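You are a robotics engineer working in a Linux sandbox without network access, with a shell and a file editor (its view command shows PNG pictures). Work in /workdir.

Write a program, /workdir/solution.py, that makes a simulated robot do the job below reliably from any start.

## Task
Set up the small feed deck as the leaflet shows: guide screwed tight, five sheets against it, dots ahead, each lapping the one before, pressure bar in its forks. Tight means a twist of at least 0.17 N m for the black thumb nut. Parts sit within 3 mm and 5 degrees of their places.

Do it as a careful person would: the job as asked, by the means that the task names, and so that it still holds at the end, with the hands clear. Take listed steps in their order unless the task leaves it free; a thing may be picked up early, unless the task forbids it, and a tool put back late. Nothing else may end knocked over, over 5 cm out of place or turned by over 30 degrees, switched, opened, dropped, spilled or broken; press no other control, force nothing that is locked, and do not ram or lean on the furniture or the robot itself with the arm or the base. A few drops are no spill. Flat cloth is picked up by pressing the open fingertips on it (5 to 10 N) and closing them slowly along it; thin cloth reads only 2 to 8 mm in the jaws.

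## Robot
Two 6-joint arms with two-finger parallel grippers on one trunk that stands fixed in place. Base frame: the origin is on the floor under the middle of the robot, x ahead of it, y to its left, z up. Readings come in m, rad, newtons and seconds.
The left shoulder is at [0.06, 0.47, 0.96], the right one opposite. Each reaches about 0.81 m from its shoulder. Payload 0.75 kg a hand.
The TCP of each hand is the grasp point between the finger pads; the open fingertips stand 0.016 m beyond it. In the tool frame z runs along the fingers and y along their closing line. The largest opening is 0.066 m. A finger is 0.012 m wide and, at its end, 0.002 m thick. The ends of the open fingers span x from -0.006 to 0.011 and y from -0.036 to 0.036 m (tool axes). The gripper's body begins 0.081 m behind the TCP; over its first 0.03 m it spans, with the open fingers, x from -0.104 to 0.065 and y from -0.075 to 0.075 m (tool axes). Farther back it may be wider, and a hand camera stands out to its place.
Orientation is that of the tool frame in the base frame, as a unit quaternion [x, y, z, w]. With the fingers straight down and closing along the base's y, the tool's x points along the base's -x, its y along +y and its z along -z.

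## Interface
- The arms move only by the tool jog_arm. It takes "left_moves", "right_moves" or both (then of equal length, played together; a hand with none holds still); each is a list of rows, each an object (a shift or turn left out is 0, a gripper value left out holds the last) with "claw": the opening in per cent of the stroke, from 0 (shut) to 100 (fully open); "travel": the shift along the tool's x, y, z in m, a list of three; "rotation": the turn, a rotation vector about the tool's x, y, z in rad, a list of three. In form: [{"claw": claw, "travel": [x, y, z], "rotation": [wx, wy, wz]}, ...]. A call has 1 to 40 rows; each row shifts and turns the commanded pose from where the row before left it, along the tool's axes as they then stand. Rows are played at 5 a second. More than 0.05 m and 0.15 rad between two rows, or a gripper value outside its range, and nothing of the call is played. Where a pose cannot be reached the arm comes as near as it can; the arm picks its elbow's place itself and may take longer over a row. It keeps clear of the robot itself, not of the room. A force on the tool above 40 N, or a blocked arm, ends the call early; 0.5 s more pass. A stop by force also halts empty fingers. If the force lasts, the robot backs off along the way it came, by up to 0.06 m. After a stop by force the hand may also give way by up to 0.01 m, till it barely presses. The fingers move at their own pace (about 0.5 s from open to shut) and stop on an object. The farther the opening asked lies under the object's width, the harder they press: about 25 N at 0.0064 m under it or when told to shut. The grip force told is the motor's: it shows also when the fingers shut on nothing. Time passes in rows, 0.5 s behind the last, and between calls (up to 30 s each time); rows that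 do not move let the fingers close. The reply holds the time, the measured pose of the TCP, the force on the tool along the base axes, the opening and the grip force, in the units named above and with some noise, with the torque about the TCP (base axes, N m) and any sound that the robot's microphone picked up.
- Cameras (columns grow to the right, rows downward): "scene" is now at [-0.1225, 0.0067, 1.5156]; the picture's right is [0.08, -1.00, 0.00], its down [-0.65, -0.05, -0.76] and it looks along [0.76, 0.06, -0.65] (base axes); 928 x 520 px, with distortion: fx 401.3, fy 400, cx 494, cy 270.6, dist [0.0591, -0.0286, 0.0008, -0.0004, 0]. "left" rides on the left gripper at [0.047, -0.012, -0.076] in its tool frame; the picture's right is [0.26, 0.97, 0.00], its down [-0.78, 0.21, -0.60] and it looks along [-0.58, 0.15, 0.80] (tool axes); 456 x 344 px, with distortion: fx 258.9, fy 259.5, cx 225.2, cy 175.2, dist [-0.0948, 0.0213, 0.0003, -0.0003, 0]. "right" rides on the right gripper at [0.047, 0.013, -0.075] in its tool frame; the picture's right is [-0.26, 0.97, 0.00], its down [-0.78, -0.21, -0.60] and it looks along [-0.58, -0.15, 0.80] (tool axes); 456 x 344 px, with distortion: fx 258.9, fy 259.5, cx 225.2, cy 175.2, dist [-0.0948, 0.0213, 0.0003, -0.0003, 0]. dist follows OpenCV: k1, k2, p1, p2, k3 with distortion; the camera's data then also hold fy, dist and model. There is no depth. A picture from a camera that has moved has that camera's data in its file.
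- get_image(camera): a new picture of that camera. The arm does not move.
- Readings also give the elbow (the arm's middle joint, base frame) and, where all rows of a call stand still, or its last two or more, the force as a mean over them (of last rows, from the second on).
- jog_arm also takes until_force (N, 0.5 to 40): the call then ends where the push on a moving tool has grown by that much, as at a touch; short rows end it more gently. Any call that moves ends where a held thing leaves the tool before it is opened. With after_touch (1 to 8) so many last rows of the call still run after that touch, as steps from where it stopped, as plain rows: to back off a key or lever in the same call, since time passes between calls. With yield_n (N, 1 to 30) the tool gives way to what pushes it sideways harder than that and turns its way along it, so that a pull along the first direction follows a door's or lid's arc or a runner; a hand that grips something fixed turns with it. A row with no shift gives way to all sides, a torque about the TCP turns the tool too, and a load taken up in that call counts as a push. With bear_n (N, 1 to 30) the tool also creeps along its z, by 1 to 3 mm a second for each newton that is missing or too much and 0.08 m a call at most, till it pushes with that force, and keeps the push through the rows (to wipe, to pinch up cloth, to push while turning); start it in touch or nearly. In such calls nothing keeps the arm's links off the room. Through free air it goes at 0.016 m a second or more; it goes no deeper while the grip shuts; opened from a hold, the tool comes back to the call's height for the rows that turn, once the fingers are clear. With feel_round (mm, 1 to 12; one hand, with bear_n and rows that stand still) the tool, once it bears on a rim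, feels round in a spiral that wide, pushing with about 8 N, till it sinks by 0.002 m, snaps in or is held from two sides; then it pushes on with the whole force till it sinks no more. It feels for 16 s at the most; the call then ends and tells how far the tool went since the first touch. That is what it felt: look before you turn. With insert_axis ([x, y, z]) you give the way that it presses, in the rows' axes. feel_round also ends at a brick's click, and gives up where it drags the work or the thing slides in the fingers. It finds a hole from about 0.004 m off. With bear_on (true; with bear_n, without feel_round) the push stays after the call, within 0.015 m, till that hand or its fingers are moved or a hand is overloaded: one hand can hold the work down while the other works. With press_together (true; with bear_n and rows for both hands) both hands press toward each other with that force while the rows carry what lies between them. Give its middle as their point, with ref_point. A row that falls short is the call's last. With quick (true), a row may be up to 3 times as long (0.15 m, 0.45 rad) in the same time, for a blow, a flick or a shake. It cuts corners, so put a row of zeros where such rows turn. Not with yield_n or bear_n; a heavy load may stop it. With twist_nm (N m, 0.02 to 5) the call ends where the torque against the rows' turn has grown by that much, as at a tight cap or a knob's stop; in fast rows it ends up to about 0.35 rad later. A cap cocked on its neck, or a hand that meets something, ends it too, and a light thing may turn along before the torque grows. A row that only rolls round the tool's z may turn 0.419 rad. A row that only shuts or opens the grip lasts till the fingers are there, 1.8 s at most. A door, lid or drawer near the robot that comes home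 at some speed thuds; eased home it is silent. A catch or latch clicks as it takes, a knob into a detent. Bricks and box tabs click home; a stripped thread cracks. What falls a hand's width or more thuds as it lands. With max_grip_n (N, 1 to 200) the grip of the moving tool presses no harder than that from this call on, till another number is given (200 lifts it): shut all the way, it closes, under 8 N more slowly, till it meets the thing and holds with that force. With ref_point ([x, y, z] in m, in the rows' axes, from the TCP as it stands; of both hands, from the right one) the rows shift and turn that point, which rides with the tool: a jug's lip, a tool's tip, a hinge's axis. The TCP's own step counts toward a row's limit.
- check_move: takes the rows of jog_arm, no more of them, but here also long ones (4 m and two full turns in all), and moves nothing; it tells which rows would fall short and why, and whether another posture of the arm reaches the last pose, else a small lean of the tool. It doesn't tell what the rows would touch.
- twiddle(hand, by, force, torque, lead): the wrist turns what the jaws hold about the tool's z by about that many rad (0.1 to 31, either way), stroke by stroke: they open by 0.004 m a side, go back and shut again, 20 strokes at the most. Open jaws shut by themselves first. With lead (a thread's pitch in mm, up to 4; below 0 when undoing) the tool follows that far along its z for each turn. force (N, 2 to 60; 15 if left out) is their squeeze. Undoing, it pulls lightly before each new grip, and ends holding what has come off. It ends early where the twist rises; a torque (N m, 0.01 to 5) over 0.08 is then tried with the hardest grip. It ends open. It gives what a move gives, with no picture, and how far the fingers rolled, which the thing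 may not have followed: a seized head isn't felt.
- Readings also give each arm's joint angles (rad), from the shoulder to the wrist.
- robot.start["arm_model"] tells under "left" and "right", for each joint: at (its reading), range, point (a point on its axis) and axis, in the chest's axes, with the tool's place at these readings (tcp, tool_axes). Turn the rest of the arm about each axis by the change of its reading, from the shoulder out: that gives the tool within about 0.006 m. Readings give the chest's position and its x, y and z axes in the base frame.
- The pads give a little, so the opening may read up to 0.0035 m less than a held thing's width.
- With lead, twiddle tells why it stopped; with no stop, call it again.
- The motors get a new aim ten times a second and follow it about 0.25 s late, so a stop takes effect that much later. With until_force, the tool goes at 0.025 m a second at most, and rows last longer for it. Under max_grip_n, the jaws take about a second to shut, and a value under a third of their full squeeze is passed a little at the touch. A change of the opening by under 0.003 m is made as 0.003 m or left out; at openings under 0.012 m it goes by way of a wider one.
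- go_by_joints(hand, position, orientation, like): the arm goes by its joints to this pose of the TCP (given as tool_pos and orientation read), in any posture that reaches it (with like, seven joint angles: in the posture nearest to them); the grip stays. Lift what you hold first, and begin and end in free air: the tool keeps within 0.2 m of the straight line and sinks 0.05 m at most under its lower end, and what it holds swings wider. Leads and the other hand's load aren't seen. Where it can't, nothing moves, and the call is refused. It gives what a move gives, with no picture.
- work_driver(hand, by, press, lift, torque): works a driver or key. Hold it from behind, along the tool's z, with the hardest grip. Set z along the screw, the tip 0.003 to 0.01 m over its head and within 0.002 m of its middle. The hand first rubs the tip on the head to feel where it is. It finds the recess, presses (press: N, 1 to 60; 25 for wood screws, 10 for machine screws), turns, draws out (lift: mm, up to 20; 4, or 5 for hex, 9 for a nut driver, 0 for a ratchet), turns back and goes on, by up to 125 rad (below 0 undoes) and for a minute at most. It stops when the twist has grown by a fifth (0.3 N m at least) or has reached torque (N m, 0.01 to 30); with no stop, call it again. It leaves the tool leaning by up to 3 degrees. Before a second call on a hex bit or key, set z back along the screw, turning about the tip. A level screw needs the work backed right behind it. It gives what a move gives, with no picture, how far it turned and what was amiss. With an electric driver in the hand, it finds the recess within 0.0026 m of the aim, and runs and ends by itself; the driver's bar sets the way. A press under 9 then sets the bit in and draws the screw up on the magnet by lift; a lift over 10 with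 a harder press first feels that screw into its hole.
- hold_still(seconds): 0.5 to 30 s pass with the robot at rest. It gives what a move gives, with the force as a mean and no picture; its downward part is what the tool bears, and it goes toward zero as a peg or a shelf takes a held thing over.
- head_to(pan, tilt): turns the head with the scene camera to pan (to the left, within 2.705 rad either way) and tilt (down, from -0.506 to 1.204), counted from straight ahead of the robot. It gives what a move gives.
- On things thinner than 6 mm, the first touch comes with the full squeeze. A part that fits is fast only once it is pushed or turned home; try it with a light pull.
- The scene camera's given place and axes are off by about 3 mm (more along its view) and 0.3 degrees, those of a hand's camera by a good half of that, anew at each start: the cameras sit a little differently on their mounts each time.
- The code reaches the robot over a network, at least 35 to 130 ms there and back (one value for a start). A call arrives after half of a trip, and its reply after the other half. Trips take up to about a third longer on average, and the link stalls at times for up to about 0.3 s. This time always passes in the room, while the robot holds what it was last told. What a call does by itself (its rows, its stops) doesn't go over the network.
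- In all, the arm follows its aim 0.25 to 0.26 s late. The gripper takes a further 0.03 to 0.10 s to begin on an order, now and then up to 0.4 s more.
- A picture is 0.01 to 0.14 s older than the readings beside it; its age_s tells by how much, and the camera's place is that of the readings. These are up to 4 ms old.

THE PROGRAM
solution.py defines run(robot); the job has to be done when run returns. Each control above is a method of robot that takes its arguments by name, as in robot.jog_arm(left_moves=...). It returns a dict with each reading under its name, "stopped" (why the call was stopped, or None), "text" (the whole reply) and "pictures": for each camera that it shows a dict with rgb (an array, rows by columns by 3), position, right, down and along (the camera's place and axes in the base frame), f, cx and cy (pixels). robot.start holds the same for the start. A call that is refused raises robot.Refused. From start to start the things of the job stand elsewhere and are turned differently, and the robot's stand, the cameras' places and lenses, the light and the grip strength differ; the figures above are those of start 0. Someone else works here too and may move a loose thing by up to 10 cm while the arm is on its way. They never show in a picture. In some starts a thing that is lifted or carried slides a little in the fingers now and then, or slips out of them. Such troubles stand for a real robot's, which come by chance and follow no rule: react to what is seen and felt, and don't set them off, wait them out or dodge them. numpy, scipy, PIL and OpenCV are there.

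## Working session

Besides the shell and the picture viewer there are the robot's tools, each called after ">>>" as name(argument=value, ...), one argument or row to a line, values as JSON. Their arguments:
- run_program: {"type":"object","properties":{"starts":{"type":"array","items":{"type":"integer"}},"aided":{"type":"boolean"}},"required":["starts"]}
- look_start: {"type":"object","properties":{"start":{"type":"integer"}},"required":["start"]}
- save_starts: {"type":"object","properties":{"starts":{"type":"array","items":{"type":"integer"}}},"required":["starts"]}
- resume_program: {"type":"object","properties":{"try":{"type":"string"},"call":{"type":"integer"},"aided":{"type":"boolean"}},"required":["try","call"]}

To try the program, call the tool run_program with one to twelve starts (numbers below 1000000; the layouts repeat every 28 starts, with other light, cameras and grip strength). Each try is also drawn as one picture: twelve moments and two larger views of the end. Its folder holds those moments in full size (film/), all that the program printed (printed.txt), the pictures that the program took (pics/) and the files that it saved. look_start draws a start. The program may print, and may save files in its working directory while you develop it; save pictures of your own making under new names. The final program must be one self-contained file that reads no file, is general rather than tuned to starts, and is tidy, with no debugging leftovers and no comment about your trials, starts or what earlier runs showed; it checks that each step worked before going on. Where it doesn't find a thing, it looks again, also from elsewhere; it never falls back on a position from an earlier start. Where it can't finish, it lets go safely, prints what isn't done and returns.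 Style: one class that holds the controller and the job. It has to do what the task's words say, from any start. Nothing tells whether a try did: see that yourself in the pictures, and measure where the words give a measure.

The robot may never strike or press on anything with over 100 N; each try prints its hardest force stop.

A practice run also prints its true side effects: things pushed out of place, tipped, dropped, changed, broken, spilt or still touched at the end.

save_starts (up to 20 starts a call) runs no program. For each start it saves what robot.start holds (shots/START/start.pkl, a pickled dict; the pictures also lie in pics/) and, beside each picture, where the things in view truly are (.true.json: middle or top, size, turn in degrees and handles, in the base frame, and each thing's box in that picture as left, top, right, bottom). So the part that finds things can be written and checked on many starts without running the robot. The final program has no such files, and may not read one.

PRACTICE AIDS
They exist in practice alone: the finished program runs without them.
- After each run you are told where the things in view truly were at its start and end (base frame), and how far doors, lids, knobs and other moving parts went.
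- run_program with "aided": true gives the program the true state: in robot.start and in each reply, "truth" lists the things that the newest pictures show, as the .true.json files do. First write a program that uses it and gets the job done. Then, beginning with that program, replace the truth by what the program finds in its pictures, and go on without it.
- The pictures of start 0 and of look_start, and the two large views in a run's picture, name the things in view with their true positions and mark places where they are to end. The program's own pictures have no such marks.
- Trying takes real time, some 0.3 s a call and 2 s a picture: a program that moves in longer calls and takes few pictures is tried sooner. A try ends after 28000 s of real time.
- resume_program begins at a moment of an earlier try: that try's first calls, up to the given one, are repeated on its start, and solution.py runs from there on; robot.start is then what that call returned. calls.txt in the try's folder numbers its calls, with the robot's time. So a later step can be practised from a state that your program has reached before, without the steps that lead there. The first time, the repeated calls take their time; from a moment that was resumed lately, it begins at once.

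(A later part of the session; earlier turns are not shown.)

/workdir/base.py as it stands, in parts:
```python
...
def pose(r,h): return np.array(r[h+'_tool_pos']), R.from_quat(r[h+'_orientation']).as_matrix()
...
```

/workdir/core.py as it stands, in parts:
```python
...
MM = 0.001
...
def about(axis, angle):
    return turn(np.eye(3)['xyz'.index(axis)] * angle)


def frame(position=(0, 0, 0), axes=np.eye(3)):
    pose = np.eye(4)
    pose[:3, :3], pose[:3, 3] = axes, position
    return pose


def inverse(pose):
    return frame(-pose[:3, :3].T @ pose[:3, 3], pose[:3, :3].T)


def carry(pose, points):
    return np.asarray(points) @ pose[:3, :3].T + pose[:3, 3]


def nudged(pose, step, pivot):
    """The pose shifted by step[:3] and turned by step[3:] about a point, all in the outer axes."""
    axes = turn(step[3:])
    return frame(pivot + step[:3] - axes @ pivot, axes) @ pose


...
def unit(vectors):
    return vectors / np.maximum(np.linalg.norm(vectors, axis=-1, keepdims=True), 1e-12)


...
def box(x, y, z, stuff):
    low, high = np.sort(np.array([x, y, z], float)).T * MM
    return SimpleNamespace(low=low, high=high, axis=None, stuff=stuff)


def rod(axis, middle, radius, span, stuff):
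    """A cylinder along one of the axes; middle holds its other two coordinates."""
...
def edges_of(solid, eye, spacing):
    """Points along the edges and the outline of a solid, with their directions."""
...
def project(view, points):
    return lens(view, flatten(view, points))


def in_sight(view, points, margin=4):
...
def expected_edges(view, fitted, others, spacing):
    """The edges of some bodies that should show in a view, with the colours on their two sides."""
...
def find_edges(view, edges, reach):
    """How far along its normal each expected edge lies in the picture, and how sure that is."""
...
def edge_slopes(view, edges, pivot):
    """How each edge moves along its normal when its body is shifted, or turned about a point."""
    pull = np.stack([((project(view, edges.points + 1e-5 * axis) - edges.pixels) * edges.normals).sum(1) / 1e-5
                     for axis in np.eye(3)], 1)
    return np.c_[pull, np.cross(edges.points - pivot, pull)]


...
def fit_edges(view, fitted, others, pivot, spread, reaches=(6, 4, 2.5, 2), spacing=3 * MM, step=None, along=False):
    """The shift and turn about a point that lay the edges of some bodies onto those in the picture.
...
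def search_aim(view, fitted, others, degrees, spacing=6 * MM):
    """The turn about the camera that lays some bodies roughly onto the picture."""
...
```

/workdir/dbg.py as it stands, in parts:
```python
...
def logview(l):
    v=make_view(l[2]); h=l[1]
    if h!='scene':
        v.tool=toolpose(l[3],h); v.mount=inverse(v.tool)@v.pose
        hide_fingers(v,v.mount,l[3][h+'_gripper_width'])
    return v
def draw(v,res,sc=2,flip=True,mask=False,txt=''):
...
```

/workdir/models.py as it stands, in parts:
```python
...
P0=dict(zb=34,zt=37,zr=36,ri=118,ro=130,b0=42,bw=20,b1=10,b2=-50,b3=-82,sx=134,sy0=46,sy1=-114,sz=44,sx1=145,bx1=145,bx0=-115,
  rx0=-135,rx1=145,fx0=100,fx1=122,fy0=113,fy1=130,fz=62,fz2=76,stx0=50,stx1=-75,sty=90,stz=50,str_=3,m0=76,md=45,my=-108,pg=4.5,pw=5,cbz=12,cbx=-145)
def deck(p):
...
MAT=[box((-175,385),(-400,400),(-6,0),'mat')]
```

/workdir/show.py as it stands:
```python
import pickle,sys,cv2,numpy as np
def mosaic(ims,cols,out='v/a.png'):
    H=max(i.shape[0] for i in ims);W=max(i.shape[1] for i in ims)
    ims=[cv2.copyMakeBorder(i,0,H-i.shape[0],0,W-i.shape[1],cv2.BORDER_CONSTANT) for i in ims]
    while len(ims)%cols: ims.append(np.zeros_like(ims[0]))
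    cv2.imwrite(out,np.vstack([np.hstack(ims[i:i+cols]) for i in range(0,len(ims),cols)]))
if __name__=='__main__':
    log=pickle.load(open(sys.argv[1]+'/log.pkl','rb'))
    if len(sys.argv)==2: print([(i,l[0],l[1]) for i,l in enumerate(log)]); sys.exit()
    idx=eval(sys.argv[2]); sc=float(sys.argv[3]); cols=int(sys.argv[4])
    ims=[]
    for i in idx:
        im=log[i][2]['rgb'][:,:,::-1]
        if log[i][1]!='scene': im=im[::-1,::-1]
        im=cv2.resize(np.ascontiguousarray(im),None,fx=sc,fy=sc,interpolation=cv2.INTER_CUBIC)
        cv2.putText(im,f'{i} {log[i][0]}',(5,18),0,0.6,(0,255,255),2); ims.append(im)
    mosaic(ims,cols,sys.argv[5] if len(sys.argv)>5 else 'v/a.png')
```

View /workdir/v/a.png

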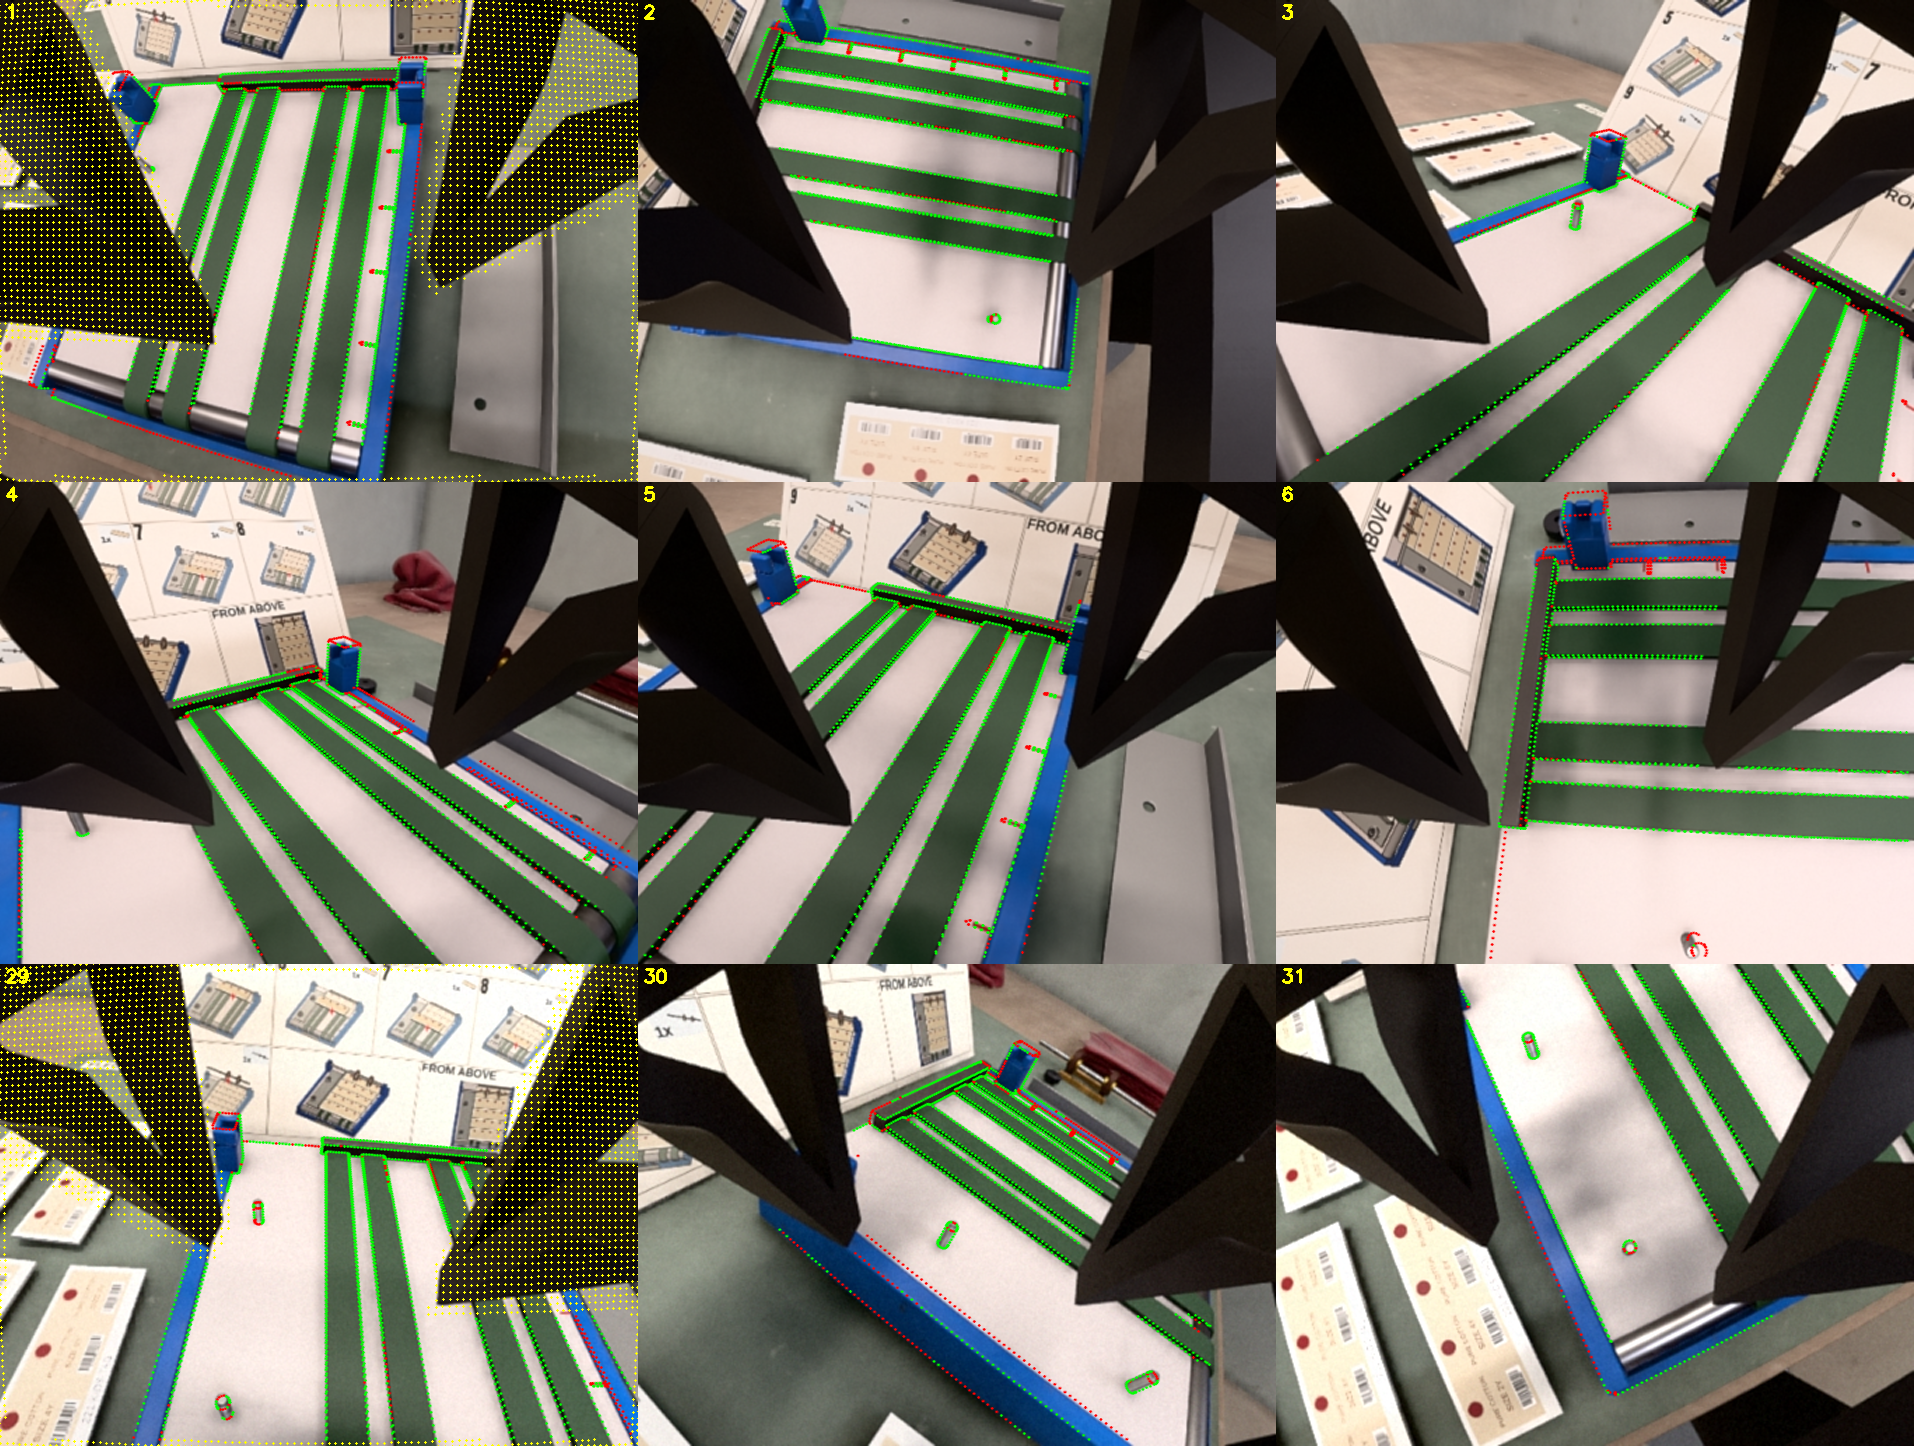

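```bash
cd /workdir; cat > ba.py <<'EOF'
from dbg import *
from models import *
def bundle(views,build,p,free,iters=5,reaches=(5,4,3,2.5,2,2,2,2),spacing=3*MM,camfree=True,prior=3.0):
    """build(p,view)->(fitted,others); the camera poses are refitted"""
    for it in range(iters):
        H=np.eye(len(free))/prior**2; g=np.zeros(len(free)); tot=[];
        for v in views:
            F,O=build(p,v); eye=v.pose[:3,3]
            e=expected_edges(v,F,O,spacing)
            if len(e.points)<10: continue
            off,su=find_edges(v,e,reaches[it])
            def pts(F):
                L=[carry(T,edges_of(s,carry(inverse(T),eye),spacing)[0]) for S,T in F for s in S]
                st=np.cumsum([0]+[len(l) for l in L]); return np.vstack(L)[st[e.owner]+e.index]
            J=edge_slopes(v,e,eye)
            A=np.stack([((pts(build({**p,k:p[k]+1e-4},v)[0])-e.points)/1e-4*J[:,:3]).sum(1) for k in free],1)
            w=su/(1+(off/(0.5*reaches[it]))**2)**2
            Hc=J.T@(J*w[:,None])+np.diag([1e2]*3+[1e1]*3)+(0 if camfree else 1e12*np.eye(6)); B=J.T@(A*w[:,None]); gc=J.T@(w*off)
            H+=A.T@(A*w[:,None])-B.T@np.linalg.solve(Hc,B); g+=A.T@(w*off)-B.T@np.linalg.solve(Hc,gc)
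            v.tmp=(Hc,B,gc); tot.append(off[(su>0.25)&(abs(off)<1.2)])
        d=np.linalg.solve(H,g)
        for k,x in zip(free,d): p[k]=p[k]+x
        for v in views:
            if hasattr(v,'tmp'):
                Hc,B,gc=v.tmp; s=np.linalg.solve(Hc,gc-B@d); v.pose=inverse(nudged(np.eye(4),s,v.pose[:3,3]))@v.pose; del v.tmp
        tot=np.concatenate(tot); print(it,len(tot),'rms %.3f'%np.sqrt((tot**2).mean()),'max step %.2f'%abs(d).max())
    sd=np.sqrt(np.diag(np.linalg.inv(H)))
    print(' '.join('%s=%.2f(%.2f)'%(k,p[k],s) for k,s in zip(free,sd)))
    return p
def align(v,F,O,deg=8):
    eye=v.pose[:3,3]; w=search_aim(v,F,O,deg)
    r=fit_edges(v,F,O,eye,np.diag([0.01]*3+[0.07]*3)**2,reaches=(10,8,6,4,2.5,2),step=np.r_[0,0,0,w],along=True)
    v.read=v.pose; v.pose=inverse(nudged(np.eye(4),r.step,eye))@v.pose
    return r
EOF
cat > t2.py <<'EOF'
from ba import *
log=pickle.load(open('runs/006_start17/log.pkl','rb')); log5=pickle.load(open('runs/005_start10/log.pkl','rb'))
P=dict(P0); views=[]
for k in 'zb zt zr sz fz2 stz'.split(): P[k]+=4
P['fz2']=76
for L,D,idx in((log,frame([0.377,0,0.736]),list(range(0,23))+list(range(29,51))),(log5,frame([0.377,-0.1,0.736]),[0,6,7,8,9,10,11,12])):
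    for i in idx:
        v=logview(L[i]); v.D=D; v.l=L[i]; align(v,[(deck(P),D)],[(MAT,D)],8 if i else 1.5); views.append(v)
free=[k for k in P if k not in('ro','rx1','fz','pg','pw','bx0')]
bundle(views,lambda p,v:([(deck(p),v.D)],[(MAT,v.D)]),P,free,iters=8)
pickle.dump((P,views),open('deckba.pkl','wb'))
EOF
time python3 t2.py
```

```text
0 55025 rms 0.483 max step 4.19
1 57362 rms 0.378 max step 2.15
2 59436 rms 0.366 max step 1.59
3 59583 rms 0.333 max step 0.65
4 59564 rms 0.324 max step 0.49
5 59427 rms 0.320 max step 0.32
6 59265 rms 0.318 max step 0.22
7 59258 rms 0.318 max step 0.17
zb=33.53(0.26) zt=37.68(0.26) zr=33.52(0.26) ri=117.32(0.02) b0=41.86(0.03) bw=19.87(0.01) b1=9.85(0.02) b2=-50.09(0.02) b3=-82.04(0.02) sx=128.19(0.10) sy0=45.53(0.07) sy1=-115.60(0.17) sz=45.18(0.26) sx1=138.16(0.12) bx1=141.28(0.12) rx0=-138.50(0.09) fx0=95.77(0.11) fx1=118.45(0.12) fy0=112.34(0.05) fy1=129.23(0.06) fz2=71.41(0.27) stx0=47.21(0.11) stx1=-77.57(0.10) sty=89.85(0.04) stz=51.43(0.28) str_=2.94(0.02) m0=72.93(0.12) md=44.82(0.03) my=-110.36(0.07) cbz=19.27(0.31) cbx=-144.11(0.09)
real	1m45.931s
user	2m12.843s
sys	0m1.379s
```

```bash
cd /workdir; cat > t3.py <<'EOF'
from ba import *
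P,views=pickle.load(open('deckba.pkl','rb'))
def crop(v,X,size,px=380):
    X=carry(v.D,np.array(X)*MM); eye=v.pose[:3,3]; z=unit(X-eye); x=unit(np.cross(z,UP)); y=np.cross(z,x)
    g=(np.arange(px)/px-0.5)*size*MM
    pts=X+g[None,:,None]*x+g[:,None,None]*y
    uv=np.float32(project(v,pts)); im=cv2.remap(v.rgb[:,:,::-1].copy(),uv[...,0],uv[...,1],cv2.INTER_CUBIC)
    return np.uint8(255*(np.clip(im,0,255)/255)**0.6)
ims=[]
for X,size,n in(((107,-121,58),60,5),((107,121,58),60,5),((47,90,43),34,2),((-130,125,15),80,3)):
    c=[(np.linalg.norm(carry(v.D,np.array(X)*MM)-v.pose[:3,3]),i) for i,v in enumerate(views) if in_sight(v,carry(v.D,np.array([X])*MM),18)[0]]
    for d,i in sorted(c)[:n]:
        im=crop(views[i],X,size); cv2.putText(im,str(i)+' '+str(np.round(carry(inverse(views[i].D),views[i].pose[:3,3])*1000)),(5,18),0,0.5,(0,255,255),1); ims.append(im)
mosaic(ims,5)
EOF
python3 t3.py
```

```text
(no output)
```

View /workdir/v/a.png

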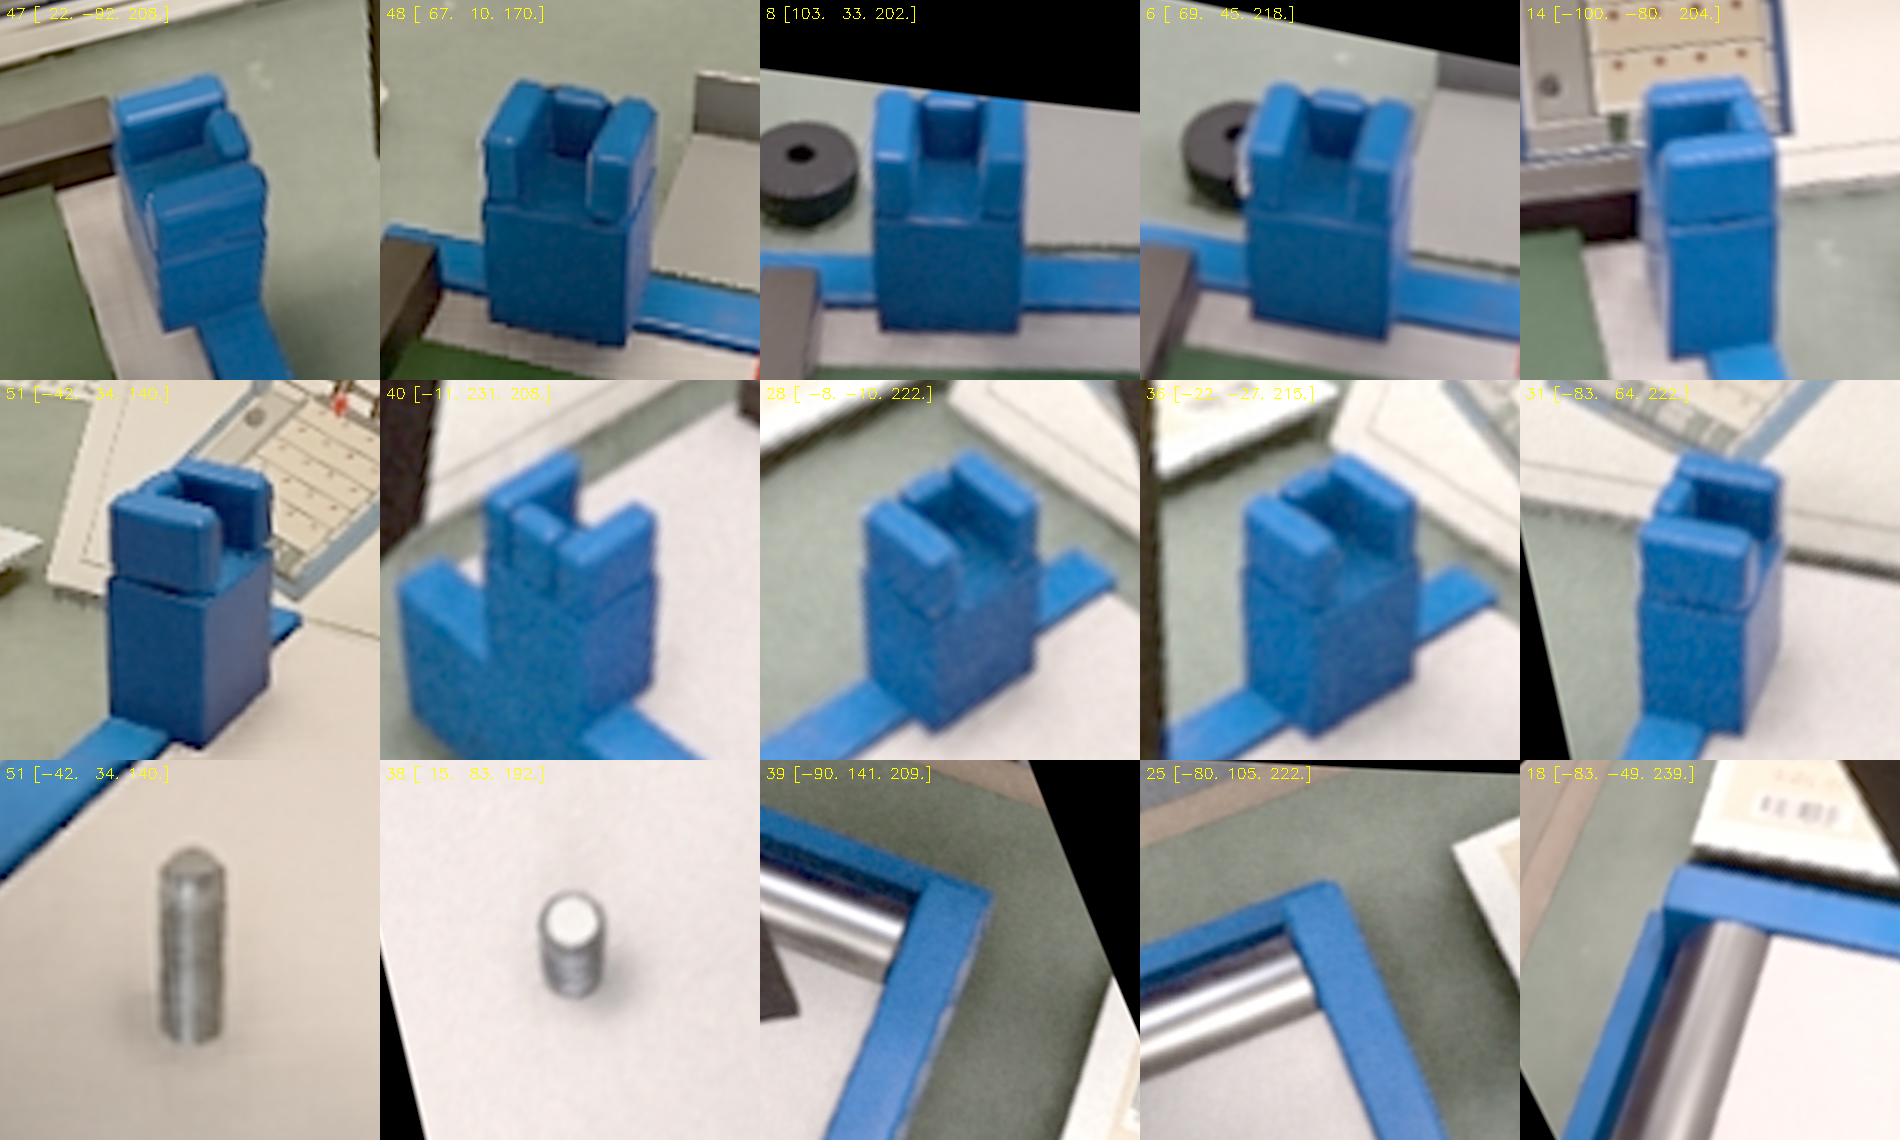

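```bash
cd /workdir; cat >> models.py <<'EOF'
P0.update(gt=2.5,gw=2.5,gh=21,gx0=50,gx1=-75,gy=12.5,gr=3.5,gL=110,gW=27.5,nr=12.3,nh=14,nb=3,
  sL=80,sW=27,st=2.6,dx0=57,dx1=19,dx2=-19,dx3=-57,dy=15,dr=4.5,cL=76,cy0=24,cy1=-18,sz0=9,
  bL=122,br=4,w0=3,w1=62,wr=22,ww=6,hr=8,hw=9)
def guide(p):
    p=SimpleNamespace(**p)
    return [box((-p.gL,p.gL),(-p.gW+p.gw,p.gW),(0,p.gt),'alu'),box((-p.gL,p.gL),(-p.gW,-p.gW+p.gw),(0,p.gh),'alu')]+[rod(2,(x,p.gy),p.gr,(p.gt,p.gt+0.05),'belt') for x in (p.gx0,p.gx1)]
def nut(p):
    p=SimpleNamespace(**p)
    return [rod(2,(0,0),p.nr,(0,p.nh),'nut'),rod(2,(0,0),p.nb,(p.nh,p.nh+0.05),'black')]
def sheet(p):
    p=SimpleNamespace(**p)
    return [box((-p.sL,p.sL),(-p.sW,p.sW),(0,p.st),'white'),box((-p.cL,p.cL),(p.cy0,p.cy1),(p.st,p.st+0.03),'cream')]+[rod(2,(x,p.dy),p.dr,(p.st+0.03,p.st+0.06),'dot') for x in (p.dx0,p.dx1,p.dx2,p.dx3)]
def bar(p):
    p=SimpleNamespace(**p)
    return [rod(0,(0,0),p.br,(-p.bL,p.bL),'steel')]+[rod(0,(0,0),p.wr,(x-p.ww,x+p.ww),'rubber') for x in (p.w0,p.w1)]+[rod(0,(0,0),p.hr,(x-p.hw,x+p.hw),'brass') for x in (p.w0,p.w1)]
COLOURS['black']=(12,12,12); COLOURS['steel']=(70,68,66)
EOF
cat > t4.py <<'EOF'
from ba import *
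P1,views=pickle.load(open('deckba.pkl','rb'))
P={**P0,**P1}
log5=pickle.load(open('runs/005_start10/log.pkl','rb')); D5=frame([0.377,-0.1,0.736])
for tag,nuts in(('a',[(94,-288),(141,-182)]),('b',[(-144,-158),(135,-204)])):
    for i,(x,y,a) in enumerate([(-5,-195,0),(25,-349,0),(-65,190,2),(-65,274,-1),(-65,358,1),(115,248,-2),(115,332,1)]+[n+(0,) for n in nuts]):
        P.update({f'{tag}{i}x':x,f'{tag}{i}y':y,f'{tag}{i}a':a})
P.update(dz=0,bz=22,bt=-2.5)
def build(p,v):
    t='a' if v.D[1,3]>-0.05 else 'b'
    T=lambda i,z:v.D@frame(np.array([p[f'{t}{i}x'],p[f'{t}{i}y'],z])*MM,about('z',np.radians(p[f'{t}{i}a'])))
    s=sheet(p);n=nut(p)
    return [(deck(p),v.D@frame([0,0,p['dz']*MM])),(guide(p),T(0,0)),(bar(p),T(1,p['bz'])@frame(axes=about('y',np.radians(p['bt']))))]+[(s,T(i,p['sz0'])) for i in range(2,7)]+[(n,T(i,0)) for i in(7,8)],[(MAT,v.D)]
if __name__=='__main__':
    views=views[:1]+views[1:45:2]+views[45:]
    P['dz']=2
    for i in range(13,20):
        if i==18: continue
        v=logview(log5[i]); v.D=D5; v.l=log5[i]; r=align(v,*build(P,v)); print(i,r.share,r.count); views.append(v)
    pose=[k for k in P if k[0] in'ab' and k[1].isdigit() and len(k)==3 and k[1:] not in('7a','8a')]
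    bundle(views,build,P,pose+['dz'],iters=2,reaches=(8,6),spacing=4*MM)
    free=pose+'dz gt gw gh gx0 gx1 gy gr gL gW nr nh nb sL sW dx0 dx1 dx2 dx3 dy dr cL cy0 cy1 sz0 bL br w0 w1 wr ww hr hw bz bt'.split()
    bundle(views,build,P,free,iters=6,reaches=(6,5,4,3,2.5,2),spacing=4*MM)
    pickle.dump((P,views),open('allba.pkl','wb'))
    ims=[]
    for v in views[-7:-1]+[views[0]]:
        r=fit_edges(v,*build(P,v),v.pose[:3,3],np.diag([0.01]*3+[0.07]*3)**2,reaches=(3,),along=True); ims.append(draw(v,r,1.45))
    mosaic(ims[:6],3)
EOF
time python3 t4.py
```

```text
13 0.7415553809897879 944
14 0.5770750988142292 292
15 0.4013840830449827 116
16 0.7674418604651163 165
17 0.7140930546190155 1059
19 0.768352365415987 1884
0 30711 rms 0.629 max step 2.18
1 44506 rms 0.474 max step 0.55
a0x=-5.84(0.11) a0y=-194.91(0.06) a0a=0.03(0.04) a1x=23.02(0.16) a1y=-350.05(0.23) a1a=1.56(0.17) a2x=-64.97(0.06) a2y=189.96(0.05) a2a=2.06(0.05) a3x=-65.08(0.09) a3y=273.63(0.10) a3a=-1.15(0.08) a4x=-65.07(0.15) a4y=356.41(0.19) a4a=0.59(0.16) a5x=114.12(0.09) a5y=247.56(0.09) a5a=-2.13(0.07) a6x=113.67(0.15) a6y=330.36(0.14) a6a=1.07(0.12) a7x=95.56(0.16) a7y=-290.25(0.19) a8x=142.29(0.16) a8y=-182.40(0.14) b0x=-4.93(0.09) b0y=-194.88(0.06) b0a=0.02(0.04) b1x=23.81(0.20) b1y=-349.51(0.21) b1a=0.60(0.09) b2x=-64.93(0.11) b2y=190.26(0.10) b2a=2.09(0.07) b3x=-65.03(0.13) b3y=273.95(0.13) b3a=-0.98(0.07) b4x=-65.01(0.16) b4y=357.45(0.16) b4a=0.72(0.09) b5x=114.12(0.17) b5y=247.71(0.13) b5a=-2.10(0.10) b6x=113.69(0.21) b6y=331.29(0.17) b6a=0.87(0.12) b7x=-143.41(0.11) b7y=-158.51(0.11) b8x=135.80(0.18) b8y=-204.40(0.12) dz=2.78(0.05)
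0 45131 rms 0.456 max step 4.16
1 49491 rms 0.397 max step 1.28
2 50829 rms 0.359 max step 0.97
3 51088 rms 0.339 max step 0.68
4 51200 rms 0.328 max step 0.34
5 51267 rms 0.325 max step 0.27
a0x=-5.00(0.10) a0y=-194.31(0.08) a0a=-0.04(0.03) a1x=24.36(0.34) a1y=-347.94(0.31) a1a=0.59(0.21) a2x=-64.58(0.07) a2y=189.72(0.10) a2a=1.97(0.05) a3x=-64.60(0.09) a3y=273.68(0.14) a3a=-1.04(0.08) a4x=-64.55(0.15) a4y=356.96(0.22) a4a=0.92(0.16) a5x=114.91(0.12) a5y=247.51(0.13) a5a=-2.12(0.07) a6x=114.88(0.17) a6y=331.26(0.20) a6a=0.94(0.13) a7x=94.03(0.17) a7y=-287.34(0.21) a8x=141.12(0.19) a8y=-181.65(0.15) b0x=-4.77(0.10) b0y=-194.58(0.08) b0a=-0.02(0.04) b1x=24.39(0.35) b1y=-348.35(0.26) b1a=0.68(0.13) b2x=-64.31(0.12) b2y=189.89(0.13) b2a=2.04(0.07) b3x=-64.35(0.14) b3y=273.86(0.16) b3a=-0.97(0.07) b4x=-64.32(0.17) b4y=357.70(0.20) b4a=0.98(0.09) b5x=115.14(0.19) b5y=247.76(0.16) b5a=-2.05(0.10) b6x=115.17(0.23) b6y=331.74(0.21) b6a=0.91(0.12) b7x=-143.17(0.12) b7y=-158.31(0.12) b8x=135.48(0.23) b8y=-203.72(0.13) dz=-0.39(0.10) gt=-0.02(0.07) gw=2.86(0.06) gh=17.94(0.08) gx0=44.96(0.11) gx1=-79.49(0.12) gy=11.42(0.07) gr=3.47(0.04) gL=109.12(0.08) gW=27.11(0.04) nr=12.06(0.05) nh=10.07(0.12) nb=3.12(0.06) sL=80.26(0.08) sW=27.35(0.07) dx0=56.91(0.07) dx1=18.96(0.06) dx2=-18.98(0.06) dx3=-56.91(0.07) dy=17.08(0.08) dr=4.12(0.02) cL=80.33(0.05) cy0=27.38(0.08) cy1=-19.34(0.32) sz0=5.74(0.13) bL=120.38(0.34) br=4.09(0.08) w0=0.73(0.33) w1=60.15(0.32) wr=21.25(0.10) ww=4.91(0.08) hr=8.15(0.16) hw=8.78(0.15) bz=19.01(0.21) bt=-0.45(0.13)
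real	4m51.296s
user	5m19.700s
sys	0m0.712s
```

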